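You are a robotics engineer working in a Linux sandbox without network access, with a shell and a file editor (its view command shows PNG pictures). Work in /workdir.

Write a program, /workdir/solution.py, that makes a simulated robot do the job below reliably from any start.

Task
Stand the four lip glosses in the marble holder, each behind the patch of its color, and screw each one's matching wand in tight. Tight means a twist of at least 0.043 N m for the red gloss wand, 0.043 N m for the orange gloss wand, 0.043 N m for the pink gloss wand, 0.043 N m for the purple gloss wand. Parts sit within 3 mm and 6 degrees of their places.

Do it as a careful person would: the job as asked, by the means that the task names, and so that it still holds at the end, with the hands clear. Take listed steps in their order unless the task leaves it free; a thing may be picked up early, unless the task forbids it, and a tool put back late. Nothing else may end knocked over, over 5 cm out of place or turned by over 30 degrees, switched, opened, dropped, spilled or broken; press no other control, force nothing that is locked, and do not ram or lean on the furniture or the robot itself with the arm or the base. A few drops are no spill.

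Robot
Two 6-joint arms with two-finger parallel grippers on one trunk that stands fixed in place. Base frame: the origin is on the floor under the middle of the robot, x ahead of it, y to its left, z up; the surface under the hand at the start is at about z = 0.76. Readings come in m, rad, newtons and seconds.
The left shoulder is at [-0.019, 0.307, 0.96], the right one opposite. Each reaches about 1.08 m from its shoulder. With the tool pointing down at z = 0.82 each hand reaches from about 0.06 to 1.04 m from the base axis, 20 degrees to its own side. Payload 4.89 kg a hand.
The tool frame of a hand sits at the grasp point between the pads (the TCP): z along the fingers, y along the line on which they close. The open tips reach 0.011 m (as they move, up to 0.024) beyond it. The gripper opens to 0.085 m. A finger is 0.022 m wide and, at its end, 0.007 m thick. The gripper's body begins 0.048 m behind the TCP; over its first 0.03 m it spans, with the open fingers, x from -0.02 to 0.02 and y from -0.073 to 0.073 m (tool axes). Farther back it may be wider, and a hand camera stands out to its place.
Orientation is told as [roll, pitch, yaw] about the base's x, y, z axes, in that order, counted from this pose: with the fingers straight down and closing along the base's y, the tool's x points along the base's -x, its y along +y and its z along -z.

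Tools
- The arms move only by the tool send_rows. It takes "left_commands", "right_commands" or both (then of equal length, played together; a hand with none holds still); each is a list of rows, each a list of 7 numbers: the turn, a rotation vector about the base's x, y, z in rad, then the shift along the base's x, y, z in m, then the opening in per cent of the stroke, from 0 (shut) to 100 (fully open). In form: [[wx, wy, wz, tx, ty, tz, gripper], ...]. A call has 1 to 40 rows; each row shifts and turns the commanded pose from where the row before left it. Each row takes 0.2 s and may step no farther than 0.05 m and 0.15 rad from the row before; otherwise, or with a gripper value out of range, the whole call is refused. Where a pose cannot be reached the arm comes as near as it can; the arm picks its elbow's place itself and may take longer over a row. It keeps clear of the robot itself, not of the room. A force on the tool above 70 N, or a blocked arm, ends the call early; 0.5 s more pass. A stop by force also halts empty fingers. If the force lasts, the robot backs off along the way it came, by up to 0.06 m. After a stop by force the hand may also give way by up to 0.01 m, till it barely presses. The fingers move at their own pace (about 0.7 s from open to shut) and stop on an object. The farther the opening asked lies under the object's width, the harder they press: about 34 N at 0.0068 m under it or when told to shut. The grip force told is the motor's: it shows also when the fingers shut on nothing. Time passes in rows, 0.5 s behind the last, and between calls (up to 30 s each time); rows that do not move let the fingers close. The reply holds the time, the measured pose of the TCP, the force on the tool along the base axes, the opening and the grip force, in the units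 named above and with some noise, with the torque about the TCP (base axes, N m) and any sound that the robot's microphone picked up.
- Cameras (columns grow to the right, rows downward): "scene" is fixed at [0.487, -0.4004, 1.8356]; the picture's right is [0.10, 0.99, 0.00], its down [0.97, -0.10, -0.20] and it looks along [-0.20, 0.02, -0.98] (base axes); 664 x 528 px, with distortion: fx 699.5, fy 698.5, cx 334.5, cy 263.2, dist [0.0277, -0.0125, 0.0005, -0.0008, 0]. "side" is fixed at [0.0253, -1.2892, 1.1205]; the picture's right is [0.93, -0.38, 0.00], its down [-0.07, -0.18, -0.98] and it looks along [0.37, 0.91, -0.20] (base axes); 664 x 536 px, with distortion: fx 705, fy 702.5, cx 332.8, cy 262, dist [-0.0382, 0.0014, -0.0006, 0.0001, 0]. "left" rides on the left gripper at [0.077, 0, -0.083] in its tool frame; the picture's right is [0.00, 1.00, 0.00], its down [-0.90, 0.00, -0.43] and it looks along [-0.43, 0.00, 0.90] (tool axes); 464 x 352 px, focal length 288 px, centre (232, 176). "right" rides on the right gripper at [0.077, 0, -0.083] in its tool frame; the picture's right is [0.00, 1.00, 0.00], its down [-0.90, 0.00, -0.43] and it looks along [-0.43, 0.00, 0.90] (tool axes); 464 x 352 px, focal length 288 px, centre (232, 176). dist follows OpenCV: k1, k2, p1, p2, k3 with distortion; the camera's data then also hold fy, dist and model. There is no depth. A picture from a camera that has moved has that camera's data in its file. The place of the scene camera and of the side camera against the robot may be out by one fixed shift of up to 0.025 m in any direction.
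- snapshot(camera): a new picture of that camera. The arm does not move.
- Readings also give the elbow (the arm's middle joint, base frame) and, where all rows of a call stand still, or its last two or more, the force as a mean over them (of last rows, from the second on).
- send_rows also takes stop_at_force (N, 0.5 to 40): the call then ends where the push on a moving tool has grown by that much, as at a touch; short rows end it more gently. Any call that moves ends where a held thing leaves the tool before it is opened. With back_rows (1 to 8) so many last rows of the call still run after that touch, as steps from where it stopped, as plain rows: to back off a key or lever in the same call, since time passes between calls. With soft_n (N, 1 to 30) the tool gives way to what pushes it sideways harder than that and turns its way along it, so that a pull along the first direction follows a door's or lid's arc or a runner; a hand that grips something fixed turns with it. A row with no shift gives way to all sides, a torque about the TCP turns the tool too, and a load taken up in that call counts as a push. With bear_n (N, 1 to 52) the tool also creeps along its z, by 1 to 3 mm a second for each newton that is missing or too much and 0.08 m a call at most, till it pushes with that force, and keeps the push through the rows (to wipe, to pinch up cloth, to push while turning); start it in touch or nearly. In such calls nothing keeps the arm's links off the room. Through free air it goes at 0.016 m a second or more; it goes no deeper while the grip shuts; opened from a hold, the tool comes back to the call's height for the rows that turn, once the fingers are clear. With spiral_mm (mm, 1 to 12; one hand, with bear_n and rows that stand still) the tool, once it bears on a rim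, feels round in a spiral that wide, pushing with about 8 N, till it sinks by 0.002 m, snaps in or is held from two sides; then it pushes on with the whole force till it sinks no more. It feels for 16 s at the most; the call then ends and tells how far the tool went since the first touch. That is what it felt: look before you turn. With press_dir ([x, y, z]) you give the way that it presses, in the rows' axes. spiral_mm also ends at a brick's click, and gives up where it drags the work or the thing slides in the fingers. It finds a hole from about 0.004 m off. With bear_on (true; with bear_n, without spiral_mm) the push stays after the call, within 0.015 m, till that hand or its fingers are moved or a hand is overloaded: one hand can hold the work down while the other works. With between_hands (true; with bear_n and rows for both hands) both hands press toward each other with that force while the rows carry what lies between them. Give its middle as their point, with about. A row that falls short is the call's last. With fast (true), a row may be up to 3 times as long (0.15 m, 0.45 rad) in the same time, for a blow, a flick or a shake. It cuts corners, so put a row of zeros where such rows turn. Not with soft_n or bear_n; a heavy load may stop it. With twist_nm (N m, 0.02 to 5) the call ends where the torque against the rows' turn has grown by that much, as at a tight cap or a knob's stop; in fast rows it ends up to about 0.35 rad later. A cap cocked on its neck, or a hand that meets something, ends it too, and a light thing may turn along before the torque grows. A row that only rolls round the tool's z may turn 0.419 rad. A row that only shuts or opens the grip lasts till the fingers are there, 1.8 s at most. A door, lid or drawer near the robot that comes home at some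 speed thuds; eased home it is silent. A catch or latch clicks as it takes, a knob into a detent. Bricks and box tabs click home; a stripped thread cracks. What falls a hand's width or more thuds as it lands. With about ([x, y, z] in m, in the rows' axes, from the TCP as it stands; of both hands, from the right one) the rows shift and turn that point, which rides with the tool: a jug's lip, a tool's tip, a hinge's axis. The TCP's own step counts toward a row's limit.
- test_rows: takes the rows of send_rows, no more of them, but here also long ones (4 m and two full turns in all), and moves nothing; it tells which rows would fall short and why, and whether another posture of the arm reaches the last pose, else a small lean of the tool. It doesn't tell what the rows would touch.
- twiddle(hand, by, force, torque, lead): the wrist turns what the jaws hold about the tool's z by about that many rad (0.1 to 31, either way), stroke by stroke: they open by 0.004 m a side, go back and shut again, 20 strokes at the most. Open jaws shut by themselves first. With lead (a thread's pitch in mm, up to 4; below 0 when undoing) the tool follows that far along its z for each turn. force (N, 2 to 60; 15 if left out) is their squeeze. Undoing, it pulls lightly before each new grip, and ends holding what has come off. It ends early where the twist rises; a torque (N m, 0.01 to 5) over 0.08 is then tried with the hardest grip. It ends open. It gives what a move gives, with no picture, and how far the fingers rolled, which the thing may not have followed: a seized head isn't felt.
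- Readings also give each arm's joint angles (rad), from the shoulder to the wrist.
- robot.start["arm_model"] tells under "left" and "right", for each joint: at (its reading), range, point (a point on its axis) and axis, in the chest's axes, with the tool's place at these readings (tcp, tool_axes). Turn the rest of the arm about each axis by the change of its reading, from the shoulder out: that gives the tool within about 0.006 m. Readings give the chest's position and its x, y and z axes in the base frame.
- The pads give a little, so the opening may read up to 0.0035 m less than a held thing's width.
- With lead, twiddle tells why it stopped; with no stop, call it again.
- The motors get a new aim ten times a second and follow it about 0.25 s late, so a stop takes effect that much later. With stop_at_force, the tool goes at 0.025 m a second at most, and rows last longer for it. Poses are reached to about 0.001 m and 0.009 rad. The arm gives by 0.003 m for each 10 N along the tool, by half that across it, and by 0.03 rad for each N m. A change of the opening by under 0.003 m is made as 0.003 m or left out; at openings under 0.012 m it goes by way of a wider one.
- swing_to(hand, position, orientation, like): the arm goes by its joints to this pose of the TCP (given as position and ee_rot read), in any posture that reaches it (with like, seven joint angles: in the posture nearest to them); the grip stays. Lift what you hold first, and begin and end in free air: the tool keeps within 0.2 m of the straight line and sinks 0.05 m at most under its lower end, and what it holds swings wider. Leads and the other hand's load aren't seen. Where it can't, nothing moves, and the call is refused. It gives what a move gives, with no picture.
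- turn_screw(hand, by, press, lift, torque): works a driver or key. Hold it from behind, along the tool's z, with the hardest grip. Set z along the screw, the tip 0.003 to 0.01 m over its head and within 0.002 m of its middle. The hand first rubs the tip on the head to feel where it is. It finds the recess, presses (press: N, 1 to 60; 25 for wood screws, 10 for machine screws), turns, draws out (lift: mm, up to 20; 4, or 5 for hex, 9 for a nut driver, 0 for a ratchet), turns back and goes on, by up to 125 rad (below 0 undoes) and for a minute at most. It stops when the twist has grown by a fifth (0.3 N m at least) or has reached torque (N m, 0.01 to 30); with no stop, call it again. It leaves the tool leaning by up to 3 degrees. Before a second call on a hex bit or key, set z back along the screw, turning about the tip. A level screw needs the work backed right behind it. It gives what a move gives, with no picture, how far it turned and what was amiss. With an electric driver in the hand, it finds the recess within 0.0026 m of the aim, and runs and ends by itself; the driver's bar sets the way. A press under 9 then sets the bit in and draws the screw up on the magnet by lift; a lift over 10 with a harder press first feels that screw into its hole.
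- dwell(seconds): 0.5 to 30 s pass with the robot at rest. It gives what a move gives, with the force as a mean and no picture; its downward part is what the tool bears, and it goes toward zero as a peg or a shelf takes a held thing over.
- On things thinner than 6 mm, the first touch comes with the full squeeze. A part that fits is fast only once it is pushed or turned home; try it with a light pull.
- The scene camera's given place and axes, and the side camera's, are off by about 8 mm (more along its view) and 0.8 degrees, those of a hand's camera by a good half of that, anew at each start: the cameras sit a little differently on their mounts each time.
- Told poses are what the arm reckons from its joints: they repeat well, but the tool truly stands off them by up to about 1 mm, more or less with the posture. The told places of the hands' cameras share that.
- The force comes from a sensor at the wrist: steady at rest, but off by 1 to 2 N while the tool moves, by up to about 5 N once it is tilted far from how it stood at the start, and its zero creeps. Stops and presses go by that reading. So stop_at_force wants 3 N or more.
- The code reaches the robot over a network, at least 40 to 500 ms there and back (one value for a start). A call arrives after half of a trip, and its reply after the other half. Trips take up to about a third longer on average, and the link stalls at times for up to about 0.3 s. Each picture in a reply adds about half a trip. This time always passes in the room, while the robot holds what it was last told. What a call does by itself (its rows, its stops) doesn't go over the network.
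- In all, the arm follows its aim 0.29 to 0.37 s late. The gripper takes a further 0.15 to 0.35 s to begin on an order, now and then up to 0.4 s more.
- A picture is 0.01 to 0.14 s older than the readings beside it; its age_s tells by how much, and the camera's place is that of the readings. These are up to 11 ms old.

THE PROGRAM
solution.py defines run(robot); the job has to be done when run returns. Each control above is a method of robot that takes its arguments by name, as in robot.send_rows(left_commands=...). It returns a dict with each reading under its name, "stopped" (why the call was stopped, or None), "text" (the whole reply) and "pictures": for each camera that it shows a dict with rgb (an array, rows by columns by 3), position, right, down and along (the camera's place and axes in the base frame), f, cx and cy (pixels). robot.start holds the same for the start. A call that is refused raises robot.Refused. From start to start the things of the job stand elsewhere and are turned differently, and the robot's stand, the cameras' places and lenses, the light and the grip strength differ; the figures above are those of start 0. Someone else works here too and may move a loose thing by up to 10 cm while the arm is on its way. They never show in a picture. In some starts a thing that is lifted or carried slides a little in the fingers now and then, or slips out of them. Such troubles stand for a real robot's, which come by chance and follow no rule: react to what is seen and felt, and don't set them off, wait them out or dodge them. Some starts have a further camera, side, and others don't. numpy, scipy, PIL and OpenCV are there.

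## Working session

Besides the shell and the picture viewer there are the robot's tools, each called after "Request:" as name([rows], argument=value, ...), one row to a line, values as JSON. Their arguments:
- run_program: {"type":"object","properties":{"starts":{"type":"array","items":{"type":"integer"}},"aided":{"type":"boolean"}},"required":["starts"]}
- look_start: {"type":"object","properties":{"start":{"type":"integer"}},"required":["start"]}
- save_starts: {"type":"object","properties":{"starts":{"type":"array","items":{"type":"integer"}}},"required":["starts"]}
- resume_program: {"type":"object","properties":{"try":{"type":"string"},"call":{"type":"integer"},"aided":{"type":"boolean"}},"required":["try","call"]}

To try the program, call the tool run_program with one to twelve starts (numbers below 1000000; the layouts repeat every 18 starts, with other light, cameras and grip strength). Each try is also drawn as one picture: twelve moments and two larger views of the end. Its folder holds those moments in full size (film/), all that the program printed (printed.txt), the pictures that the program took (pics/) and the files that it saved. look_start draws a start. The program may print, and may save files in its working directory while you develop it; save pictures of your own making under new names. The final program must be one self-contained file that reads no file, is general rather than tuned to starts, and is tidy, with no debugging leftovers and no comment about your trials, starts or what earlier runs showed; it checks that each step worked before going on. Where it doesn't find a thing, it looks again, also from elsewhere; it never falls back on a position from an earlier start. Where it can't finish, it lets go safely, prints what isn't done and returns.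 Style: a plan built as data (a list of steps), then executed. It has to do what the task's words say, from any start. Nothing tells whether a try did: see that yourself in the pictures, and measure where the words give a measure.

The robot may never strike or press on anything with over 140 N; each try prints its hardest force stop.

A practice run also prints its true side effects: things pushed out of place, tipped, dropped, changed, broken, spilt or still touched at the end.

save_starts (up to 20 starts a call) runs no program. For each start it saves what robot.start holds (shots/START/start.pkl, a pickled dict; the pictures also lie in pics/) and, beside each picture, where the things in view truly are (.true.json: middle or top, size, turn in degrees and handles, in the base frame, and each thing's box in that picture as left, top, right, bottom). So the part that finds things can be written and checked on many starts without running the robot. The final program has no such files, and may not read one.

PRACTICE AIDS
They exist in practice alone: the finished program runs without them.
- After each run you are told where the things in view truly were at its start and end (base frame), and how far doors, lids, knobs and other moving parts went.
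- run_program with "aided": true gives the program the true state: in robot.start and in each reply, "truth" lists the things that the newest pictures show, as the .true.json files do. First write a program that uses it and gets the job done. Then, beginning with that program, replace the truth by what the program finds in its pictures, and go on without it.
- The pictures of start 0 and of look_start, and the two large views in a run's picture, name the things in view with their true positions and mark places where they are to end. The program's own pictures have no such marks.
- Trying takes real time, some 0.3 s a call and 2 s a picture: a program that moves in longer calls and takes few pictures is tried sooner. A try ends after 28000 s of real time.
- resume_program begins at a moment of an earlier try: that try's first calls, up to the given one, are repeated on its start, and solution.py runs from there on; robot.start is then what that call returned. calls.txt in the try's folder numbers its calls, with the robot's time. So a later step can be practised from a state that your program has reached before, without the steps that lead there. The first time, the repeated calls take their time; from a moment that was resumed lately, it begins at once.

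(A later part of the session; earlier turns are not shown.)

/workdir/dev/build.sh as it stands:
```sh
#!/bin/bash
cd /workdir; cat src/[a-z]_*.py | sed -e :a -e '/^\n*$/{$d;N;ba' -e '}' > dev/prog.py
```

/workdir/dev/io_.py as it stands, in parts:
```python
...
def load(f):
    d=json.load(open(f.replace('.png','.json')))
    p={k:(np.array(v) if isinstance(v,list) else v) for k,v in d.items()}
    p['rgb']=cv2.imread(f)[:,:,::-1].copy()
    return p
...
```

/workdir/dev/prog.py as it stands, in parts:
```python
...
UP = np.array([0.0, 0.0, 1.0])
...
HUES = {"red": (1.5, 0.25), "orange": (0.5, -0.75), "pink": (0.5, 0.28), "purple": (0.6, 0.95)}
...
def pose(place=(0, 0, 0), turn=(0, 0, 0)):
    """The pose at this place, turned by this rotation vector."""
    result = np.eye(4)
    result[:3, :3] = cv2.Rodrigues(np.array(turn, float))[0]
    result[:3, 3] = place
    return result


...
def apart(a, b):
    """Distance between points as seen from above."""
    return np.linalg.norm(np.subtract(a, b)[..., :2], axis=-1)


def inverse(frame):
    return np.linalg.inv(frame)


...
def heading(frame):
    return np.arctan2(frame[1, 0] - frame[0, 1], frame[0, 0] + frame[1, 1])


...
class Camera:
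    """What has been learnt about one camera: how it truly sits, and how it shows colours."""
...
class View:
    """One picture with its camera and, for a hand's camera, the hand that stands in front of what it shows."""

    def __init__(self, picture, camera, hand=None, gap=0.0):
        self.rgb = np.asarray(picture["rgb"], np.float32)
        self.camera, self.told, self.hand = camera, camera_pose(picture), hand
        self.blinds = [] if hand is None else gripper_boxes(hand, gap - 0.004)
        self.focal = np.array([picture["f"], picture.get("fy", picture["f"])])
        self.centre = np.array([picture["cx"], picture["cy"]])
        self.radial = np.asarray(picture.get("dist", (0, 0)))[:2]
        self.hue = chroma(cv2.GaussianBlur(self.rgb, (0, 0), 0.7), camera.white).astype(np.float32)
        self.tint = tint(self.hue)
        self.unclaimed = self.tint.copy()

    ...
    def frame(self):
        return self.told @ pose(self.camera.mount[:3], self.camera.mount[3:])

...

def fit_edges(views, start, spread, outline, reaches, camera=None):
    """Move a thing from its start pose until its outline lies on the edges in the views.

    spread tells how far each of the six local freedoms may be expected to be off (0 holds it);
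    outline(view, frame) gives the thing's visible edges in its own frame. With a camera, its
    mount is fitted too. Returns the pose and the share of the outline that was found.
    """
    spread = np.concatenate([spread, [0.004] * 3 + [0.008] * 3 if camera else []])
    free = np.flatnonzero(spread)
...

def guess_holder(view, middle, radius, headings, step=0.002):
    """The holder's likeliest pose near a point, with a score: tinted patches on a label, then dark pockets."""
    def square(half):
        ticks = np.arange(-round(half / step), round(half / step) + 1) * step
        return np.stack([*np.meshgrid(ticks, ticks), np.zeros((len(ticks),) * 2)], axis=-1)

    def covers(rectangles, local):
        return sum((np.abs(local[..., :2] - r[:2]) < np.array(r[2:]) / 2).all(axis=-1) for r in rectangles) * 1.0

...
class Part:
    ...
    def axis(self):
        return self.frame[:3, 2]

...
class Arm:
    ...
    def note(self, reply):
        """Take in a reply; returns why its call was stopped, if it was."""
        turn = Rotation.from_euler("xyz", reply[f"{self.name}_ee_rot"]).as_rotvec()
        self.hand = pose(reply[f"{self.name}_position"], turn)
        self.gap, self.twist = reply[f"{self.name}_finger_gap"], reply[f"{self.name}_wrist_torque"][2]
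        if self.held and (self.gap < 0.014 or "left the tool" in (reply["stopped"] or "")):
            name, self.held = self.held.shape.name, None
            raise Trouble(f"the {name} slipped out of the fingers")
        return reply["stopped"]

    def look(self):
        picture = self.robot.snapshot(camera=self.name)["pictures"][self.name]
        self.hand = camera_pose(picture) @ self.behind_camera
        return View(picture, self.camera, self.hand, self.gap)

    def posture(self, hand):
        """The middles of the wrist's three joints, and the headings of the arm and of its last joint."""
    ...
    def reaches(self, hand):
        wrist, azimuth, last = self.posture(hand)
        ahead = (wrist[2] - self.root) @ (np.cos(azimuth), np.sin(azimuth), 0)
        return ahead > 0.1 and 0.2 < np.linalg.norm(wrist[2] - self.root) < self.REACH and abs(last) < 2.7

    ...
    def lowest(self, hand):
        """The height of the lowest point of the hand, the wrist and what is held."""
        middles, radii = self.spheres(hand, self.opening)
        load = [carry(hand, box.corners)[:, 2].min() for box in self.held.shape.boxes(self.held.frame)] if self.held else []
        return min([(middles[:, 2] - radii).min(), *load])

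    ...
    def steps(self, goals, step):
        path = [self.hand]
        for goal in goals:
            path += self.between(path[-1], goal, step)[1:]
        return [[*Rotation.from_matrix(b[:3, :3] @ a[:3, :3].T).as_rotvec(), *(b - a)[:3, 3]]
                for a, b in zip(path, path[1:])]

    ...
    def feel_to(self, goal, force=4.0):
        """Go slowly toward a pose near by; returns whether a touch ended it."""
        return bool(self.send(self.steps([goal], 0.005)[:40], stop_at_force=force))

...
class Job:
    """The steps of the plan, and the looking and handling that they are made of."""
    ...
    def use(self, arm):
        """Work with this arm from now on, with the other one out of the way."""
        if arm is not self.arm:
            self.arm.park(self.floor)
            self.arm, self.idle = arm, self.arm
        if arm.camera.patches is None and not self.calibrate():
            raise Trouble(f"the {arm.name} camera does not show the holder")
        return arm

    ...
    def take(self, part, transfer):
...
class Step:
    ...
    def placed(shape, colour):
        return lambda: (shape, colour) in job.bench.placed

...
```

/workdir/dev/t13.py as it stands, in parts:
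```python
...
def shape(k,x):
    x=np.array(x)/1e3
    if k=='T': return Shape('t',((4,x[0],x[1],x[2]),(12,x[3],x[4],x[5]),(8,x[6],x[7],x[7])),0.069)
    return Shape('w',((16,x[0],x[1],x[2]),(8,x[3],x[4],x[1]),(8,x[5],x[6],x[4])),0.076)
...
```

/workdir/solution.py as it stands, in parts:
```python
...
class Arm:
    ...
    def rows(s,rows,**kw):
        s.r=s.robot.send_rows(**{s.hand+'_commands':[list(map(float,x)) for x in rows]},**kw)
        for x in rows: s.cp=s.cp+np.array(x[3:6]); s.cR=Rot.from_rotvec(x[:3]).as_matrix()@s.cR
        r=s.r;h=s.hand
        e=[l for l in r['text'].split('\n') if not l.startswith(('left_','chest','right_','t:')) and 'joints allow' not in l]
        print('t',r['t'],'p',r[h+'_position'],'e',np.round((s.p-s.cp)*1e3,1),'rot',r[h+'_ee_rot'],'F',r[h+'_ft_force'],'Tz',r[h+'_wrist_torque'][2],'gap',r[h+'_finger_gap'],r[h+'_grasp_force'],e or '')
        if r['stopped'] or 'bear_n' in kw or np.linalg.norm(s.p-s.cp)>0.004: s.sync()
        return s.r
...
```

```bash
        centred = pose(frame[:3, 3] * (1, 0, 1), (0, np.arctan2(frame[0, 2], frame[2, 2]), 0))
        self.bench.loose.remove(part)
        arm.held, self.taken_from = replace(part, frame=centred, support=0.0), arm.hand
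        arm.held = find_held(arm.look(), arm.held)

    def carry_to(self, hand):
        """Carry the held part to over this pose of the hand, just high enough to pass what is on the way."""
        arm = self.arm
        way = np.linspace(arm.hand[:3, 3], hand[:3, 3], 12)
        tops = [max(box.corners[:, 2].max() for box in part.boxes) for part in self.bench.parts()
                if apart(way, part.middle).min() < 0.05 or arm.hand[2, 2] < 0.95]
        floor = max([self.bench.table + TUBE.length, *tops]) + 0.016
        arm.travel(arm.above(hand, floor), floor)

    def sight_place(self, colour):
        """From one view: where the held part sits in the hand, and the frame that it is to go to, or None."""
        arm, view = self.arm, self.arm.look()
        arm.held = find_held(view, arm.held)
        if arm.held.support < 0.35:
            raise Trouble(f"the picture does not show how the {arm.held.shape.name} sits in the fingers")
        if not self.track_holder(view):
            return None
        tube = Part(TUBE, self.bench.place(TUBE, colour))
        if arm.held.shape is TUBE:
            return tube.frame
        if (tube := self.refit(view, tube)) is None:
            raise Trouble(f"the picture does not show the {colour} lip gloss in its pocket")
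        return raised(tube.frame, WAND_RESTING)

    def insert(self, colour, stance):
        """Carry the held part over its hole, line it up by eye and lower it by feel until it is seated."""
        arm, shape = self.arm, self.arm.held.shape
        depth = POCKET_DEPTH if shape is TUBE else TUBE.length - WAND_RESTING

        def hand_for(place, height):
            return raised(place, height) @ stance.turn @ inverse(arm.held.frame)

        def height_over(place):
            return (arm.hand @ arm.held.frame - place)[2, 3]

        for _ in range(3):
            self.carry_to(hand_for(self.bench.place(shape, colour), depth + 0.015))
            if (place := self.sight_place(colour)) is not None:
                break
            self.find_holder_again()
        else:
            raise Trouble("the holder does not show from over its pocket")
        arm.move(hand_for(place, max(height_over(place), depth + 0.01)))
        if arm.feel_to(hand_for(place, depth + 0.004)):
            arm.move(raised(arm.hand, 0.005))
        for nudge in (0, 0, 0.001, -0.001, 0.002, -0.002):
            for _ in range(3):
                if (place := self.sight_place(colour)) is None:
                    raise Trouble("the holder is not where it was a moment ago")
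                place = place @ stance.turn @ pose((nudge, 0, 0)) @ inverse(stance.turn)
                miss = apart((arm.hand @ arm.held.frame)[:3, 3], place[:3, 3])
                if miss > 0.0002:
                    arm.move(hand_for(place, max(height_over(place), depth + 0.004)))
                if miss < 0.0005:
                    break
            arm.feel_to(raised(arm.hand, -height_over(place) - 0.008))
            if height_over(place) < depth - 0.006:
                return
            arm.move(raised(arm.hand, 0.005))
        raise Trouble(f"the {shape.name} meets the rim and does not go in")

    def put_down(self, hand):
        """Lower the held part by feel to where this pose of the hand has it rest, and let go."""
        arm = self.arm
        self.carry_to(hand)
        arm.feel_to(raised(hand, -0.004))
        self.bench.loose.append(replace(arm.held, frame=arm.hand @ arm.held.frame, checked=False))
        arm.let_go(self.floor)

    def set_aside(self, part, place):
        """Move a part that cannot be brought straight to its place to where it can be taken well."""
        arms = (self.arm, self.idle)
        for rest in self.bench.free_rests(part):
            transfer = self.bench.transfer(arms, part, rest)
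            if transfer and (rest[2, 2] > 0.5 or self.bench.transfer(arms, replace(part, frame=rest), place)):
                self.take(part, transfer)
                return self.put_down(rest @ transfer.put.turn @ inverse(self.arm.held.frame))
        raise Trouble(f"the fingers have no room round the {part.shape.name}")

    def bring(self, shape, colour):
        """Put a tube into its pocket, or a wand into its tube, and see that it is there."""
        bench = self.bench
        for _ in range(3):
            part = self.locate(shape, colour)
            if bench.in_place(part, colour):
                return bench.settle(part, colour)
            transfer = bench.transfer((self.arm, self.idle), part, bench.place(shape, colour))
            if transfer:
                break
            if part.upright and holder_box(bench.holder).distance(part.frame[:3, 3]) > 0.003:
                raise Trouble(f"something is in the way of the {colour} {shape.name}")
            self.set_aside(part, bench.place(shape, colour))
        else:
            raise Trouble(f"the {colour} {shape.name} lies where it cannot be taken")
        self.take(part, transfer)
        self.insert(colour, transfer.put)
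        self.arm.let_go(self.floor)
        part.frame = bench.place(shape, colour)
        seen = self.refit(self.arm.look(), part)
        if seen is None:
            bench.loose.append(part)
            raise Trouble(f"the picture does not show the {colour} {shape.name} in its place")
        bench.settle(seen, colour)

    def feel_twist(self):
        """Grip the wand and turn it on in small steps; returns the twist that it holds against."""
        arm = self.arm
        arm.set_fingers(2 * WAND.radius - 0.005)
        at_rest, twist = arm.twist, 0.0
        for _ in range(6):
            arm.send([(0, 0, -0.06, 0, 0, 0), np.zeros(6), np.zeros(6)])
            twist = arm.twist - at_rest
            if twist >= TIGHT_TWIST:
                arm.send([(0, 0, 0.09, 0, 0, 0)])
                break
        arm.set_fingers(0.028)
        return twist

    def tighten(self, colour):
        bench = self.bench
        wand, hold = Part(WAND, bench.place(WAND, colour)), pose((0, 0, 0.080))
        obstacles = [box for box in bench.obstacles() if apart(box.frame[:3, 3], wand.middle) > 0.005]
        for arm in (self.arm, self.idle):
            if stance := bench.stance(arm, wand, hold, (0.032,), obstacles):
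                break
        else:
            raise Trouble(f"neither hand gets squarely over the {colour} gloss wand")
        self.use(arm)
        try:
            self.come_down_on(replace(wand, frame=raised(wand.frame, 0)), stance, hold)
        except Trouble:
            self.look_over()
            raise
        for _ in range(3):
            arm.note(self.robot.twiddle(hand=arm.name, by=16, force=15, lead=2.5, torque=0.08))
            if (twist := self.feel_twist()) >= TIGHT_TWIST:
                self.twists[colour] = twist
                return arm.let_go(self.floor)
        raise Trouble(f"the {colour} gloss wand turns on with a twist of only {twist:.3f} N m")

    def look_over(self):
        """Look at the holder and forget whatever it does not show in its place."""
        bench = self.bench
        view = self.look_at(bench.holder[:3, 3] + 0.04 * UP, 0.22, pitch=-0.25)
        if not self.track_holder(view):
            self.find_holder_again()
            view = self.look_at(bench.holder[:3, 3] + 0.04 * UP, 0.22, pitch=-0.25)
        for (shape, colour), part in zip(list(bench.placed), bench.placed_parts()):
            heights = (0, WAND_HOME - WAND_RESTING) if shape is WAND else (0,)
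            if not any(self.refit(view, replace(part, frame=raised(part.frame, height))) for height in heights):
                print(f"The {colour} {shape.name} does not show in its place.")
                del bench.placed[shape, colour]
                self.search_from(part.middle)

    def make_safe(self):
        """After trouble: put back what is held, open the fingers and rise clear."""
        arm, lost = self.arm, self.arm.hand[:3, 3]
        try:
            if arm.held:
                self.put_down(self.taken_from)
        finally:
            arm.let_go(self.floor)
            if self.taken_from is not None:
                self.search_from(lost)
                self.taken_from = None


E
cat > src/h_plan.py <<'E'
# ---------------------------------------------------------------------------------- the plan

@dataclass(eq=False)
class Step:
    """Steps are taken stage by stage. A step that fails goes to the back of its stage."""
    stage: int
    text: str
    action: object
    needs: tuple = ()
    holds: object = None  # tells whether what the step achieved still holds
    tries: int = 0
    worked: bool = False

    @property
    def done(self):
        return self.worked and (self.holds is None or self.holds())


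def make_plan(job):
    def placed(shape, colour):
        return lambda: (shape, colour) in job.bench.placed

    holder = Step(0, "find the holder", job.find_holder)
    survey = Step(1, "look for the parts", job.survey, (holder,))
    plan = [holder, survey]
    for colour in HUES:
        stand = Step(2, f"stand the {colour} lip gloss behind its patch", partial(job.bring, TUBE, colour),
                     (survey,), placed(TUBE, colour))
        dip = Step(3, f"put the {colour} gloss wand into its lip gloss", partial(job.bring, WAND, colour),
                   (stand,), placed(WAND, colour))
        screw = Step(3, f"screw the {colour} gloss wand in tight", partial(job.tighten, colour),
                     (dip,), partial(job.twists.get, colour))
        plan += [stand, dip, screw]
    return plan + [Step(4, "look the work over", job.look_over, (survey,))]


def attempt(action, robot):
    """Do something; returns what went wrong, or None."""
    try:
        action()
    except (Trouble, robot.Refused) as trouble:
        return str(trouble) or "a call was refused"
    return None


def run(robot):
    job = Job(robot)
    plan = make_plan(job)
    while ready := [step for step in plan
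                    if not step.done and step.tries < TRIES and all(need.done for need in step.needs)]:
        step = min(ready, key=lambda step: (step.stage, step.tries))
        trouble = attempt(step.action, robot)
        step.worked = trouble is None
        step.tries += 1
        if trouble:
            print(f"Could not yet {step.text}: {trouble}.")
            attempt(job.make_safe, robot)
    attempt(partial(job.arm.park, job.floor), robot)
    for colour, twist in job.twists.items():
        print(f"The {colour} gloss wand held a twist of {twist:.3f} N m; {NEEDED_TWIST} N m is asked.")
    undone = [step.text for step in plan if not step.done]
    print("Not done: " + "; ".join(undone) + "." if undone else "All steps are done.")
E
sed -i 's/def fit_part(views, shape, start, pivot, spread, blinds=()):/def fit_part(views, shape, start, pivot, spread, blinds=(), reaches=(4, 2.5, 1.5)):/; s/spread, outline, (4, 2.5, 1.5))/spread, outline, reaches)/' src/d_parts.py
bash dev/build.sh; wc dev/prog.py; python3 -m pyflakes dev/prog.py; python3 --version; python3 - <<'E'
import pickle,numpy as np
for k in range(0,18,3):
    s=pickle.load(open(f'/workdir/shots/{k}/start.pkl','rb')); print(s['chest position'],s['chest axes'],s['arm_model']['right']['point'][0],list(s['pictures']))
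E
```

```text
 1329  7657 65002 dev/prog.py
Python 3.13.15
[0.0003, -0.0002, 0.96] [[1.0, 0.0, 0.0], [0.0, 1.0, 0.0], [0.0, 0.0, 1.0]] [0.06, -0.42, 0.0] ['scene', 'right', 'left', 'side']
[-0.0001, -0.0, 0.9601] [[1.0, 0.0, 0.0], [0.0, 1.0, 0.0], [0.0, 0.0, 1.0]] [0.06, -0.42, 0.0] ['scene', 'right', 'left', 'side']
[0.0, -0.0, 0.96] [[1.0, -0.0002, 0.0], [0.0002, 1.0, 0.0], [0.0, 0.0, 1.0]] [0.06, -0.42, 0.0] ['scene', 'right', 'left', 'side']
[-0.0002, -0.0002, 0.96] [[1.0, 0.0, 0.0], [0.0, 1.0, 0.0], [0.0, 0.0, 1.0]] [0.06, -0.42, 0.0] ['scene', 'right', 'left', 'side']
[0.0001, -0.0, 0.9601] [[1.0, 0.0, 0.0], [0.0, 1.0, 0.0], [0.0, 0.0, 1.0]] [0.06, -0.42, 0.0] ['scene', 'right', 'left', 'side']
[-0.0001, -0.0, 0.96] [[1.0, 0.0, 0.0], [0.0, 1.0, 0.0], [0.0, 0.0, 1.0]] [0.06, -0.42, 0.0] ['scene', 'right', 'left', 'side']
python3.13: No module named pyflakes
```

```bash
cd /workdir; cat > dev/tail.py <<'E'


# ================= DEV LOGGING
import time as _time, pickle as _pickle, traceback as _tb
_LOG=open('log.txt','w'); _S=dict(t=0,n=0,truth={},job=None,calls=0); _KEEP=[]
def log(*a): print(f"[{_S['t']:6.1f} #{_S['n']} c{_S['calls']}]",*a,file=_LOG,flush=True)
def mm(x): return np.round(np.asarray(x)*1e3,1).tolist()
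def pd(p):
    if p is None: return None
    s=f"{p.shape.name[0]}{'U' if p.upright else 'L'}{'*' if p.checked else ''} {np.round(p.middle,4).tolist()} s{p.support:.2f} m{p.merit:.2f}"
    if p.misfits is not None: s+=f" {list(HUES)[p.misfits.argmin()]}+{np.diff(np.sort(p.misfits))[0]:.2f}"
    return s
class _R:
    def __init__(s,r): s._r=r; s.start=r.start; s.Refused=r.Refused
    def __getattr__(s,k):
        f=getattr(s._r,k)
        def g(**kw):
            r=f(**kw); _S['calls']+=1; _S['t']=r.get('t',_S['t'])
            if k=='snapshot': _S['n']+=1
            for t in r.get('truth',[]):
                o=_S['truth'].get(t['name'])
                if o and 'gloss' not in t['name'] and 'hair' not in t['name'] and np.linalg.norm(np.subtract(t['centre'],o['centre']))>0.0025: log('!! MOVED',t['name'],o['centre'],t['centre'])
                _S['truth'][t['name']]=t
            if k!='snapshot':
                e=[l for l in r['text'].split('\n') if not l.startswith(('left_','chest','right_','t:')) and 'joints allow' not in l]
                h=kw.get('hand') or ('left' if 'left_commands' in kw else 'right')
                if e or 'stop_at_force' in kw: log('   ',k,h,r[h+'_position'],r[h+'_ft_force'],r[h+'_finger_gap'],' '.join(e)[:160])
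            return r
        return g
def _wrap(cls,name,after,before=None):
    f=getattr(cls,name) if cls else globals()[name]
    def g(*a,**k):
        if before: before(*a,**k)
        t0=_time.process_time(); r=f(*a,**k)
        if after: after(r,_time.process_time()-t0,*a,**k)
        return r
    if cls: setattr(cls,name,g)
    else: globals()[name]=g
def _obs(r,dt,b,views,middle,radius,close=False):
    log('observe',np.round(middle,3),radius,f'{dt:.1f}s')
    for p in b.loose:
        if apart(p.middle,middle)<(0.03 if close else radius): log('      ',pd(p))
_wrap(Bench,'observe',_obs)
_wrap(Bench,'transfer',lambda r,dt,b,arms,p,t: log('transfer',r and (r.arm.name,round(r.cost,2),'lean',round(float(np.arctan2(r.hold[0,2],r.hold[2,2])),2),mm(r.hold[:3,3]),r.take.opening,round(r.take.cost,2),round(r.put.cost,2)),f'{dt:.1f}s'))
_wrap(None,'guess_holder',lambda r,dt,*a,**k: log('guess',round(float(r[0]),2),np.round(r[1][:3,3],3),round(np.degrees(heading(r[1])),1),f'{dt:.1f}s'))
def _fe(r,dt,*a,**k): _S['sup']=r[1]
_wrap(None,'fit_edges',_fe)
_wrap(Job,'calibrate',lambda r,dt,j: log('calibrate',j.arm.name,r,round(_S['sup'],2),mm(j.arm.camera.mount),mm(j.bench.holder[:3,3]),round(np.degrees(heading(j.bench.holder)),1)))
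_wrap(Job,'track_holder',lambda r,dt,j,v: log('   holder',r,round(_S['sup'],2),mm(j.bench.holder[:3,3]),round(np.degrees(heading(j.bench.holder)),1)))
_wrap(Job,'refit',lambda r,dt,j,v,p: log('   refit',p.shape.name,round(_S['sup'],2),r and mm(r.middle-p.middle)))
_wrap(None,'find_held',lambda r,dt,v,h: log('   held',round(r.support,2),'foot',mm(r.frame[:3,3]),'d',mm((r.frame-h.frame)[:3,3]),'tilt',np.round(r.axis[:2],3),f'{dt:.1f}s'))
_wrap(Job,'sight_place',lambda r,dt,j,c: log('   miss',r is not None and mm(((j.arm.hand@j.arm.held.frame-r)[:3,3])@j.bench.holder[:3,:3])))
_wrap(Job,'feel_twist',lambda r,dt,j: log('   twist',round(r,3)))
_wrap(Job,'bring',None,lambda j,s,c: log('==== bring',s.name,c))
_wrap(Job,'tighten',None,lambda j,c: log('==== tighten',c))
_wrap(Job,'look_over',None,lambda j: log('==== look over'))
_wrap(Job,'set_aside',None,lambda j,p,t: log('== set aside'))
_attempt=attempt
def attempt(action,robot):
    r=_attempt(action,robot)
    if r: log('!!!! TROUBLE',r)
    return r
def _look(r,dt,a):
    j=_S['job']; _KEEP.append(dict(n=_S['n'],arm=a.name,hand=a.hand,gap=a.gap,mount=a.camera.mount.copy(),white=a.camera.white,patches=a.camera.patches,holder=j.bench.holder,
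        held=a.held and (a.held.shape.name,a.held.frame,a.held.support),truth=dict(_S['truth']),placed={(s.name,c):f for (s,c),f in j.bench.placed.items()},loose=[(p.shape.name,p.frame,p.merit,p.checked) for p in j.bench.loose]))
_wrap(Arm,'look',_look)
_wrap(Job,'__init__',lambda r,dt,j,robot: _S.update(job=j))
_run=run
def run(robot):
    try: _run(_R(robot))
    except Exception: log(_tb.format_exc()); raise
    finally: _pickle.dump(_KEEP,open('keep.pkl','wb'))
E
cat > dev/mk.sh <<'E'
#!/bin/bash
# build the dev solution: program + logging tail + optional harness
cd /workdir; bash dev/build.sh; cat dev/prog.py dev/tail.py $1 > solution.py; python3 -m py_compile solution.py
E
bash dev/mk.sh; cd dev; cat > t15.py <<'E'
from prog import *
import pickle
class R: pass
R.start=pickle.load(open('/workdir/shots/0/start.pkl','rb'))
j=Job(R)
for a in (j.arm,j.idle):
    w,az,last=a.posture(a.hand); print(w.round(3),az,last,a.reaches(a.hand),a.lowest(a.hand)); print(inverse(a.behind_camera).round(3))
a=j.arm; g=pose((0.7,0,0.9),(0.3,0.2,0))@pose(turn=2*UP)
s=np.array(a.steps([g],0.045)); print(len(s),np.linalg.norm(s[:,:3],axis=1).max(),np.linalg.norm(s[:,3:],axis=1).max())
print(guess_holder(View(R.start['pictures']['scene'],Camera()),np.array([0.65,-0.2,0.796]),0.5,np.radians(np.arange(0,360,7.5)),0.003))
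E
python3 t15.py
```

```text
[[ 0.351 -0.886  1.328]
 [ 0.32  -0.791  1.328]
 [ 0.193 -0.832  1.328]] -1.2599081205141982 1.2599094310938277 True 1.0626620902069324
[[ 0.     0.903  0.43  -0.076]
 [ 1.    -0.    -0.     0.001]
 [-0.     0.43  -0.903  0.084]
 [ 0.     0.     0.     1.   ]]
[[ 0.473 -0.033  1.35 ]
 [ 0.392  0.025  1.35 ]
 [ 0.468  0.134  1.35 ]] -0.6104565809952232 0.6104556415821498 True 1.0840850400099866
[[ 0.001  0.903  0.43  -0.077]
 [ 1.    -0.    -0.001 -0.   ]
 [-0.001  0.43  -0.903  0.084]
 [ 0.     0.     0.     1.   ]]
22 0.09240718129360455 0.04414985118326154
(np.float64(0.850327001317627), array([[ 1.   ,  0.   ,  0.   ,  0.455],
       [ 0.   ,  1.   ,  0.   , -0.461],
       [ 0.   ,  0.   ,  1.   ,  0.796],
       [ 0.   ,  0.   ,  0.   ,  1.   ]]))
```

Request:
run_program(starts=[4], aided=true)

```text
start 4: the program ran to its end; ended at 595 s after 263 calls; force stops 0; side effects: none; picture: runs/011_start4/film.png
truly, at the start (base frame, m): red lip gloss middle [0.553, -0.305, 0.794], turned 4.0 degrees; orange lip gloss middle [0.38, -0.395, 0.794], turned -122.0 degrees; pink lip gloss middle [0.605, -0.353, 0.794], turned -79.0 degrees; purple lip gloss middle [0.485, -0.35, 0.794], turned -100.0 degrees; red gloss wand middle [0.577, -0.639, 0.808], turned -88.0 degrees; orange gloss wand middle [0.493, -0.642, 0.808], turned -88.0 degrees; pink gloss wand middle [0.619, -0.637, 0.808], turned -88.0 degrees; purple gloss wand middle [0.535, -0.64, 0.808], turned -88.0 degrees; face cloth middle [0.792, -0.052, 0.763], its own corners [[0.649, 0.075, 0.764], [0.663, -0.185, 0.763], [0.926, -0.173, 0.763], [0.911, 0.086, 0.765]], 100% lying open; wand block middle [0.556, -0.639, 0.786], turned -88.0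 degrees; marble holder middle [0.54, -0.49, 0.778], turned -90.0 degrees; brush washing bowl middle [0.8, -0.29, 0.786], turned -90.0 degrees
truly, at the end (base frame, m): red lip gloss middle [0.554, -0.422, 0.805], turned 0.0 degrees; orange lip gloss middle [0.554, -0.467, 0.804], turned -1.0 degrees; pink lip gloss middle [0.554, -0.513, 0.805], turned 0.0 degrees; purple lip gloss middle [0.554, -0.559, 0.804], turned -1.0 degrees; red gloss wand middle [0.554, -0.422, 0.826], turned -88.0 degrees; orange gloss wand middle [0.554, -0.467, 0.826], turned -31.0 degrees; pink gloss wand middle [0.554, -0.513, 0.826], turned -135.0 degrees; purple gloss wand middle [0.554, -0.559, 0.826], turned -34.0 degrees; marble holder middle [0.54, -0.49, 0.778], turned -90.0 degrees; wand block middle [0.556, -0.639, 0.786], turned -88.0 degrees
truly, parts that move: silver hair clip arm turns from 0 (shut) to 24 (open) degrees: -0 at the start, -0 to -0 on the way, -0 at the end; gold hair clip arm turns from 0 (shut) to 24 (open) degrees: -0 at the start, -0 to -0 on the way, -0 at the end; mirror light knob turns from 0 (shut) to 120 (open) degrees: 0 at the start, 0 to 0 on the way, 0 at the end
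The red gloss wand held a twist of 0.220 N m; 0.043 N m is asked.
The orange gloss wand held a twist of 0.190 N m; 0.043 N m is asked.
The pink gloss wand held a twist of 0.190 N m; 0.043 N m is asked.
The purple gloss wand held a twist of 0.220 N m; 0.043 N m is asked.
All steps are done.
```

```bash
cd /workdir; head -95 runs/011_start4/log.txt | cut -c1-190; echo ...; grep -n "==== bring gloss wand red" -A62 runs/011_start4/log.txt | cut -d- -f2- | cut -c1-190; tail -22 runs/011_start4/log.txt | cut -c1-220
```

```text
[   4.4 #1 c2] guess 0.85 [ 0.551 -0.485  0.796] 0.0 0.3s
[   8.2 #2 c4] guess 0.86 [ 0.541 -0.487  0.796] 0.0 0.1s
[  26.1 #7 c14] calibrate right True 0.85 [-0.4, -0.5, -5.9, -2.5, -3.2, 1.8] [540.7, -488.9, 796.9] -0.2
[  34.4 #9 c18] observe [ 0.501 -0.339  0.797] 0.22 1.0s
[  34.4 #9 c18]        lU [0.554, -0.3042, 0.7913] s0.76 m1.24 red+0.43
[  34.4 #9 c18]        lU [0.6056, -0.352, 0.7909] s0.72 m1.15 pink+0.16
[  34.4 #9 c18]        lU [0.3799, -0.3936, 0.7915] s0.76 m1.12 orange+0.16
[  34.4 #9 c18]        lU [0.4857, -0.3487, 0.791] s0.76 m1.07 purple+0.11
[  42.0 #11 c22] observe [ 0.5   -0.689  0.797] 0.22 1.1s
[  42.0 #11 c22]        gU [0.5366, -0.639, 0.8297] s0.81 m1.22 purple+0.54
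[  42.0 #11 c22]        gU [0.5785, -0.6375, 0.8294] s0.74 m1.21 red+0.75
[  42.0 #11 c22]        gU [0.6206, -0.6362, 0.8297] s0.71 m1.17 pink+0.67
[  42.0 #11 c22]        gU [0.4944, -0.6399, 0.8295] s0.74 m1.09 orange+0.74
[  42.0 #11 c22] ==== bring lip gloss red
[  48.9 #13 c26] observe [ 0.38  -0.394  0.791] 0.07 0.3s
[  48.9 #13 c26]        lU* [0.3805, -0.3941, 0.7917] s0.75 m1.12 orange+0.33
[  53.8 #15 c30] observe [ 0.486 -0.349  0.791] 0.07 0.4s
[  53.8 #15 c30]        lU* [0.4858, -0.3488, 0.7905] s0.80 m1.15 purple+0.56
[  58.8 #17 c34] observe [ 0.554 -0.304  0.791] 0.07 0.5s
[  58.8 #17 c34]        lU* [0.5539, -0.3043, 0.791] s0.77 m1.19 red+0.68
[  63.3 #19 c38] observe [ 0.606 -0.352  0.791] 0.07 0.4s
[  63.3 #19 c38]        lU* [0.6053, -0.352, 0.7917] s0.76 m1.27 pink+0.19
[  63.3 #19 c38] transfer ('right', np.float64(0.01), 'lean', 0.0, [0.0, 0.0, 60.0], 0.038, np.float64(0.01), np.float64(0.0)) 0.0s
[  66.6 #20 c40]    refit lip gloss 0.74 [0.5, -0.3, -0.0]
[  70.9 #20 c42]     send_rows right [0.5551, -0.3043, 0.8208] [0.2, 0.4, 0.7] 0.0378 
[  72.5 #21 c44]    held 0.75 foot [-0.6, -0.1, -60.1] d [0.1, -0.1, 0.0] tilt [ 0.005 -0.   ] 0.1s
[  75.1 #22 c46]    held 0.74 foot [-0.6, -0.1, -60.1] d [-0.1, 0.0, 0.0] tilt [ 0.008 -0.   ] 0.1s
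[  75.1 #22 c46]    holder True 0.87 [540.7, -489.5, 796.9] -0.2
[  75.1 #22 c46]    miss [-0.3, 0.7, 74.6]
[  79.0 #22 c48]     send_rows right [0.5556, -0.4212, 0.8612] [-1.2, 0.4, 0.3] 0.0179 
[  79.0 #23 c49]    held 0.69 foot [-1.4, -0.0, -60.1] d [-0.7, 0.1, 0.0] tilt [ 0.018 -0.001] 0.1s
[  79.0 #23 c49]    holder True 0.93 [540.6, -489.7, 796.9] -0.1
[  79.0 #23 c49]    miss [0.2, -0.7, 30.2]
[  80.4 #24 c51]    held 0.69 foot [-1.6, 0.2, -60.1] d [-0.2, 0.2, 0.0] tilt [ 0.023 -0.002] 0.1s
[  80.4 #24 c51]    holder True 0.91 [540.7, -489.8, 796.9] -0.1
[  80.4 #24 c51]    miss [-0.4, 0.5, 30.5]
[  81.8 #25 c53]    held 0.73 foot [-1.6, 0.2, -60.1] d [-0.0, 0.1, 0.0] tilt [ 0.024 -0.003] 0.1s
[  81.8 #25 c53]    holder True 0.93 [540.9, -489.8, 796.9] -0.1
[  81.8 #25 c53]    miss [0.1, -0.4, 30.5]
[  85.6 #25 c55]     send_rows right [0.5549, -0.4203, 0.8311] [-0.4, 0.3, 1.0] 0.0179 stopped in row 8 (right hand): the force on the tool changed by as much as was asked; the commanded pos
[  88.5 #26 c58]    refit lip gloss 0.84 [0.5, -0.2, 0.0]
[  88.5 #26 c58] ==== bring lip gloss orange
[  88.5 #26 c58] transfer ('right', np.float64(0.17), 'lean', 0.0, [0.0, 0.0, 60.0], 0.038, np.float64(0.04), np.float64(0.13)) 0.0s
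[  91.5 #27 c60]    refit lip gloss 0.8 [0.1, -0.3, -0.0]
[  95.8 #27 c62]     send_rows right [0.3807, -0.3944, 0.8216] [-0.3, -0.1, 0.3] 0.0382 
[  97.5 #28 c64]    held 0.67 foot [0.0, -0.2, -60.2] d [0.2, -0.2, -0.0] tilt [0.005 0.   ] 0.1s
[ 102.9 #29 c66]    held 0.64 foot [0.2, -0.2, -60.2] d [0.1, -0.0, -0.0] tilt [0.009 0.001] 0.1s
[ 102.9 #29 c66]    holder True 0.87 [540.7, -488.9, 796.9] -0.0
[ 102.9 #29 c66]    miss [1.4, -2.2, 83.7]
[ 107.3 #29 c68]     send_rows right [0.5537, -0.4663, 0.8609] [-0.4, 1.3, 0.6] 0.0179 
[ 107.3 #30 c69]    held 0.78 foot [-0.5, -0.2, -60.2] d [-0.7, 0.0, 0.0] tilt [0.016 0.001] 0.1s
[ 107.3 #30 c69]    holder True 0.81 [540.7, -488.8, 796.9] -0.1
[ 107.3 #30 c69]    miss [0.5, -1.1, 29.7]
[ 108.7 #31 c71]    held 0.79 foot [-0.7, -0.2, -60.2] d [-0.1, -0.1, 0.0] tilt [0.018 0.002] 0.1s
[ 108.7 #31 c71]    holder True 0.85 [540.6, -488.8, 796.9] 0.0
[ 108.7 #31 c71]    miss [0.3, -0.2, 29.6]
[ 112.5 #31 c73]     send_rows right [0.5533, -0.4653, 0.8313] [-0.2, 0.8, 1.6] 0.0179 stopped in row 8 (right hand): the force on the tool changed by as much as was asked; the commanded pos
[ 115.4 #32 c76]    refit lip gloss 0.8 [0.6, -0.0, 0.0]
[ 115.4 #32 c76] ==== bring lip gloss pink
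[ 115.4 #32 c76] transfer ('right', np.float64(0.14), 'lean', 0.0, [0.0, 0.0, 60.0], 0.038, np.float64(0.02), np.float64(0.13)) 0.0s
[ 119.5 #33 c78]    refit lip gloss 0.81 [0.5, -0.2, -0.0]
[ 123.8 #33 c80]     send_rows right [0.6059, -0.3526, 0.8221] [-0.7, 0.9, 0.3] 0.0374 
[ 125.6 #34 c82]    held 0.7 foot [0.1, -0.0, -60.8] d [0.1, -0.0, 0.0] tilt [ 0.004 -0.   ] 0.1s
[ 130.0 #35 c84]    held 0.73 foot [-0.0, -0.2, -60.8] d [-0.1, -0.2, 0.0] tilt [0.004 0.001] 0.1s
[ 130.0 #35 c84]    holder True 0.84 [540.7, -488.8, 796.9] -0.3
[ 130.0 #35 c84]    miss [0.6, -1.1, 83.7]
[ 134.4 #35 c86]     send_rows right [0.5542, -0.5118, 0.8633] [-0.5, 0.7, 0.4] 0.0179 
[ 134.4 #36 c87]    held 0.71 foot [-0.8, -0.1, -60.8] d [-0.7, 0.1, 0.0] tilt [0.016 0.001] 0.1s
[ 134.4 #36 c87]    holder True 0.85 [540.9, -488.4, 796.9] -0.2
[ 134.4 #36 c87]    miss [1.0, -1.8, 31.8]
[ 135.8 #37 c89]    held 0.74 foot [-0.7, -0.2, -60.8] d [0.0, -0.1, 0.0] tilt [0.019 0.001] 0.1s
[ 135.8 #37 c89]    holder True 0.83 [541.0, -488.5, 796.9] -0.2
[ 135.8 #37 c89]    miss [0.6, -0.6, 31.0]
[ 137.3 #38 c91]    held 0.73 foot [-0.8, -0.1, -60.8] d [-0.1, 0.0, 0.0] tilt [0.02  0.001] 0.1s
[ 137.3 #38 c91]    holder True 0.83 [540.9, -488.5, 796.9] -0.1
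[ 137.3 #38 c91]    miss [0.6, -0.6, 31.0]
[ 140.0 #38 c93]     send_rows right [0.5531, -0.5111, 0.8565] [-0.5, -0.8, 0.6] 0.0179 stopped in row 4 (right hand): the force on the tool changed by as much as was asked; the commanded po
[ 141.2 #39 c95]    held 0.7 foot [-0.9, -0.2, -60.8] d [-0.1, -0.1, 0.0] tilt [0.023 0.001] 0.1s
[ 141.2 #39 c95]    holder True 0.83 [540.7, -488.5, 796.9] -0.2
[ 141.2 #39 c95]    miss [-0.4, 1.0, 30.6]
[ 142.6 #40 c97]    held 0.77 foot [-0.9, -0.2, -60.8] d [-0.0, 0.0, 0.0] tilt [0.023 0.   ] 0.1s
[ 142.6 #40 c97]    holder True 0.8 [540.8, -488.4, 796.9] -0.2
[ 142.6 #40 c97]    miss [-0.0, 0.0, 30.5]
[ 145.2 #40 c98]     send_rows right [0.5532, -0.5111, 0.8323] [-1.0, 1.6, 2.2] 0.0179 stopped in row 8 (right hand): the force on the tool changed by as much as was asked; the commanded pos
[ 148.1 #41 c101]    refit lip gloss 0.75 [-0.1, 0.1, 0.0]
[ 148.1 #41 c101] ==== bring lip gloss purple
[ 148.1 #41 c101] transfer ('right', np.float64(0.14), 'lean', 0.0, [0.0, 0.0, 60.0], 0.038, np.float64(0.01), np.float64(0.13)) 0.0s
[ 152.8 #42 c103]    refit lip gloss 0.79 [0.4, -0.2, -0.0]
[ 157.1 #42 c105]     send_rows right [0.487, -0.35, 0.8204] [-0.4, 0.4, 0.7] 0.0374 
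[ 158.9 #43 c107]    held 0.77 foot [-1.0, -0.2, -60.3] d [0.2, -0.2, 0.0] tilt [0.015 0.   ] 0.1s
[ 163.8 #44 c109]    held 0.74 foot [-1.1, -0.2, -60.3] d [-0.1, 0.0, 0.0] tilt [0.015 0.001] 0.1s
[ 163.8 #44 c109]    holder True 0.82 [541.0, -488.4, 796.9] -0.2
[ 163.8 #44 c109]    miss [1.0, -1.2, 84.3]
[ 168.1 #44 c111]     send_rows right [0.5543, -0.5574, 0.8617] [-0.3, 0.4, 0.6] 0.0179 
[ 168.1 #45 c112]    held 0.71 foot [-1.7, 0.1, -60.3] d [-0.6, 0.3, 0.0] tilt [ 0.022 -0.001] 0.1s
...
103:[ 176.4 #47 c119] ==== bring gloss wand red
[ 184.2 #49 c123] observe [ 0.537 -0.639  0.83 ] 0.07 1.5s
[ 184.2 #49 c123]        gU* [0.5367, -0.6392, 0.8284] s0.73 m1.14 purple+0.84
[ 191.5 #51 c127] observe [ 0.578 -0.638  0.829] 0.07 1.2s
[ 191.5 #51 c127]        gU* [0.5783, -0.638, 0.8287] s0.74 m1.17 red+1.05
[ 196.4 #53 c131] observe [ 0.62  -0.636  0.829] 0.07 0.6s
[ 196.4 #53 c131]        gU* [0.6197, -0.6362, 0.83] s0.75 m1.21 pink+0.63
[ 201.6 #55 c135] observe [ 0.494 -0.641  0.829] 0.07 0.6s
[ 201.6 #55 c135]        gU* [0.4943, -0.6408, 0.829] s0.76 m1.15 orange+0.71
[ 201.6 #55 c135] transfer ('right', np.float64(0.14), 'lean', 0.0, [0.0, 0.0, 71.0], 0.038, np.float64(0.14), np.float64(0.0)) 0.1s
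[ 205.2 #56 c137]    refit gloss wand 0.75 [0.5, 0.1, -0.0]
[ 209.1 #56 c139]     send_rows right [0.5783, -0.6376, 0.8413] [-0.2, 0.7, 1.4] 0.0378 
[ 210.7 #57 c141]    held 0.62 foot [0.8, 0.1, -71.2] d [0.1, 0.1, 0.0] tilt [-0. -0.] 0.1s
[ 213.9 #58 c143]    held 0.71 foot [0.5, 0.1, -71.2] d [-0.4, -0.0, 0.0] tilt [ 0.003 -0.   ] 0.1s
[ 213.9 #58 c143]    holder True 0.9 [540.4, -488.9, 796.9] -0.1
[ 213.9 #58 c143]    refit lip gloss 0.85 [0.4, -0.6, 0.0]
[ 213.9 #58 c143]    miss [2.6, 1.2, 66.5]
[ 216.9 #58 c145]     send_rows right [0.5541, -0.421, 0.9149] [-0.3, 0.8, 0.3] 0.0195 
[ 216.9 #59 c146]    held 0.74 foot [0.2, -0.1, -71.2] d [-0.2, -0.2, 0.0] tilt [ 0.006 -0.001] 0.1s
[ 216.9 #59 c146]    holder True 0.91 [540.7, -489.3, 796.9] -0.1
[ 216.9 #59 c146]    refit lip gloss 0.78 [0.7, -0.5, 0.0]
[ 216.9 #59 c146]    miss [-0.4, -0.4, 50.0]
[ 218.4 #60 c148]    held 0.73 foot [0.3, -0.1, -71.2] d [0.0, -0.0, -0.0] tilt [ 0.005 -0.001] 0.1s
[ 218.4 #60 c148]    holder True 0.93 [540.4, -489.2, 796.9] -0.1
[ 218.4 #60 c148]    refit lip gloss 0.87 [0.2, -0.5, 0.0]
[ 218.4 #60 c148]    miss [1.0, -0.1, 49.9]
[ 219.9 #61 c150]    held 0.77 foot [0.2, -0.1, -71.2] d [-0.1, 0.0, 0.0] tilt [ 0.007 -0.001] 0.1s
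[ 219.9 #61 c150]    holder True 0.92 [540.3, -489.4, 796.9] -0.1
[ 219.9 #61 c150]    refit lip gloss 0.82 [0.6, -0.5, 0.0]
[ 219.9 #61 c150]    miss [-1.0, 0.6, 50.0]
[ 224.6 #61 c152]     send_rows right [0.555, -0.4209, 0.8646] [-0.7, 0.3, 2.1] 0.0195 stopped in row 12 (right hand): the force on the tool changed by as much as was asked; the commanded po
[ 227.3 #62 c155]    refit gloss wand 0.82 [0.2, -0.6, 0.0]
[ 227.3 #62 c155] ==== tighten red
[ 229.0 #63 c157]    refit gloss wand 0.84 [0.1, -0.5, 0.0]
[ 233.1 #63 c159]     send_rows right [0.5545, -0.4209, 0.8742] [-0.1, 0.6, 0.6] 0.0324 
[ 293.5 #63 c160]     twiddle right [0.5533, -0.421, 0.8702] [-1.1, 0.8, -0.4] 0.0289 fingers rolled: 12.497 strokes: 7 stopped: the twist at the wrist rose to the torque asked for
[ 299.0 #63 c164]    twist 0.22
[ 301.7 #63 c166] ==== bring gloss wand orange
[ 301.7 #63 c166] transfer ('right', np.float64(0.22), 'lean', 0.0, [0.0, 0.0, 71.0], 0.038, np.float64(0.12), np.float64(0.09)) 0.1s
[ 304.4 #64 c168]    refit gloss wand 0.59 [0.3, 0.3, -0.0]
[ 308.3 #64 c170]     send_rows right [0.495, -0.6403, 0.8403] [-0.5, 0.7, 1.0] 0.0371 
[ 309.9 #65 c172]    held 0.61 foot [-1.8, 0.0, -70.1] d [-1.6, 0.0, -0.1] tilt [ 0.036 -0.   ] 0.8s
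[ 314.4 #66 c174]    held 0.6 foot [-1.6, -0.0, -70.1] d [0.2, -0.0, -0.0] tilt [0.036 0.   ] 0.1s
[ 314.4 #66 c174]    holder True 0.92 [540.4, -488.9, 796.9] -0.1
[ 314.4 #66 c174]    refit lip gloss 0.75 [0.5, 0.0, 0.0]
[ 314.4 #66 c174]    miss [-0.1, -2.0, 89.4]
[ 318.2 #66 c176]     send_rows right [0.5543, -0.4666, 0.9138] [-0.9, -0.1, 0.6] 0.0195 
[ 318.2 #67 c177]    held 0.66 foot [-1.5, 0.2, -71.0] d [0.1, 0.2, -0.9] tilt [0.035 0.   ] 0.1s
[ 318.2 #67 c177]    holder True 0.92 [540.5, -488.9, 796.9] -0.2
[ 318.2 #67 c177]    refit lip gloss 0.75 [0.5, 0.1, 0.0]
[ 318.2 #67 c177]    miss [0.6, -0.9, 49.0]
[ 319.7 #68 c179]    held 0.67 foot [-1.1, 0.2, -71.0] d [0.3, -0.0, -0.0] tilt [0.032 0.   ] 0.1s
[ 319.7 #68 c179]    holder True 0.93 [540.8, -489.0, 796.9] -0.1
[ 319.7 #68 c179]    refit lip gloss 0.73 [0.2, -0.3, 0.0]
[ 319.7 #68 c179]    miss [0.1, 1.0, 50.3]
[ 321.1 #69 c181]    held 0.69 foot [-1.0, 0.2, -71.0] d [0.1, 0.0, -0.0] tilt [0.03  0.001] 0.1s
[ 321.1 #69 c181]    holder True 0.94 [540.4, -488.9, 796.9] -0.2
[ 321.1 #69 c181]    refit lip gloss 0.77 [0.5, 0.3, 0.0]
[ 321.1 #69 c181]    miss [0.5, -0.5, 50.2]
[ 325.8 #69 c183]     send_rows right [0.5543, -0.466, 0.864] [-0.3, 0.4, 1.3] 0.0195 stopped in row 12 (right hand): the force on the tool changed by as much as was asked; the commanded pos
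[ 328.8 #70 c186]    refit gloss wand 0.68 [1.2, 0.4, 0.0]
[ 328.8 #70 c186] ==== tighten orange
[ 330.9 #71 c188]    refit gloss wand 0.73 [0.7, 0.7, 0.0]
[ 509.6 #83 c241]    miss [0.6, -0.8, 50.3]
[ 511.1 #84 c243]    held 0.72 foot [-0.5, 0.2, -71.1] d [0.0, -0.0, -0.0] tilt [ 0.006 -0.001] 0.2s
[ 511.1 #84 c243]    holder True 0.91 [541.0, -488.4, 796.9] -0.2
[ 511.1 #84 c243]    refit lip gloss 0.68 [-0.1, -0.6, 0.0]
[ 511.1 #84 c243]    miss [-0.1, 0.4, 50.3]
[ 515.7 #84 c245]     send_rows right [0.5548, -0.5573, 0.864] [-0.4, -0.1, 2.9] 0.0195 stopped in row 12 (right hand): the force on the tool changed by as much as was asked; the commanded pose now lies on the row's line
[ 518.6 #85 c248]    refit gloss wand 0.79 [-0.4, -0.9, 0.0]
[ 518.6 #85 c248] ==== tighten purple
[ 520.6 #86 c250]    refit gloss wand 0.74 [-0.7, -1.1, 0.0]
[ 524.6 #86 c252]     send_rows right [0.5536, -0.5592, 0.8745] [-0.5, 0.5, 0.5] 0.0324 
[ 577.0 #86 c253]     twiddle right [0.5539, -0.5583, 0.8699] [-0.5, -0.2, 0.1] 0.0289 fingers rolled: 12.636 strokes: 6 stopped: the twist at the wrist rose to the torque asked for
[ 583.8 #86 c258]    twist 0.22
[ 586.6 #86 c260] ==== look over
[ 591.8 #87 c262]    holder True 0.97 [540.6, -488.9, 796.9] -0.3
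[ 591.8 #87 c262]    refit lip gloss 0.7 [-1.3, -0.7, 0.0]
[ 591.8 #87 c262]    refit lip gloss 0.61 [-0.6, -0.2, 0.0]
[ 591.8 #87 c262]    refit lip gloss 0.63 [-0.1, -0.2, 0.0]
[ 591.8 #87 c262]    refit lip gloss 0.76 [0.6, 0.6, 0.0]
[ 591.8 #87 c262]    refit gloss wand 0.57 [-3.1, -2.0, 0.0]
[ 591.8 #87 c262]    refit gloss wand 0.65 [-4.0, -1.2, 0.0]
[ 591.8 #87 c262]    refit gloss wand 0.62 [-3.2, 0.5, 0.0]
[ 591.8 #87 c262]    refit gloss wand 0.66 [-2.4, 2.2, 0.0]
```

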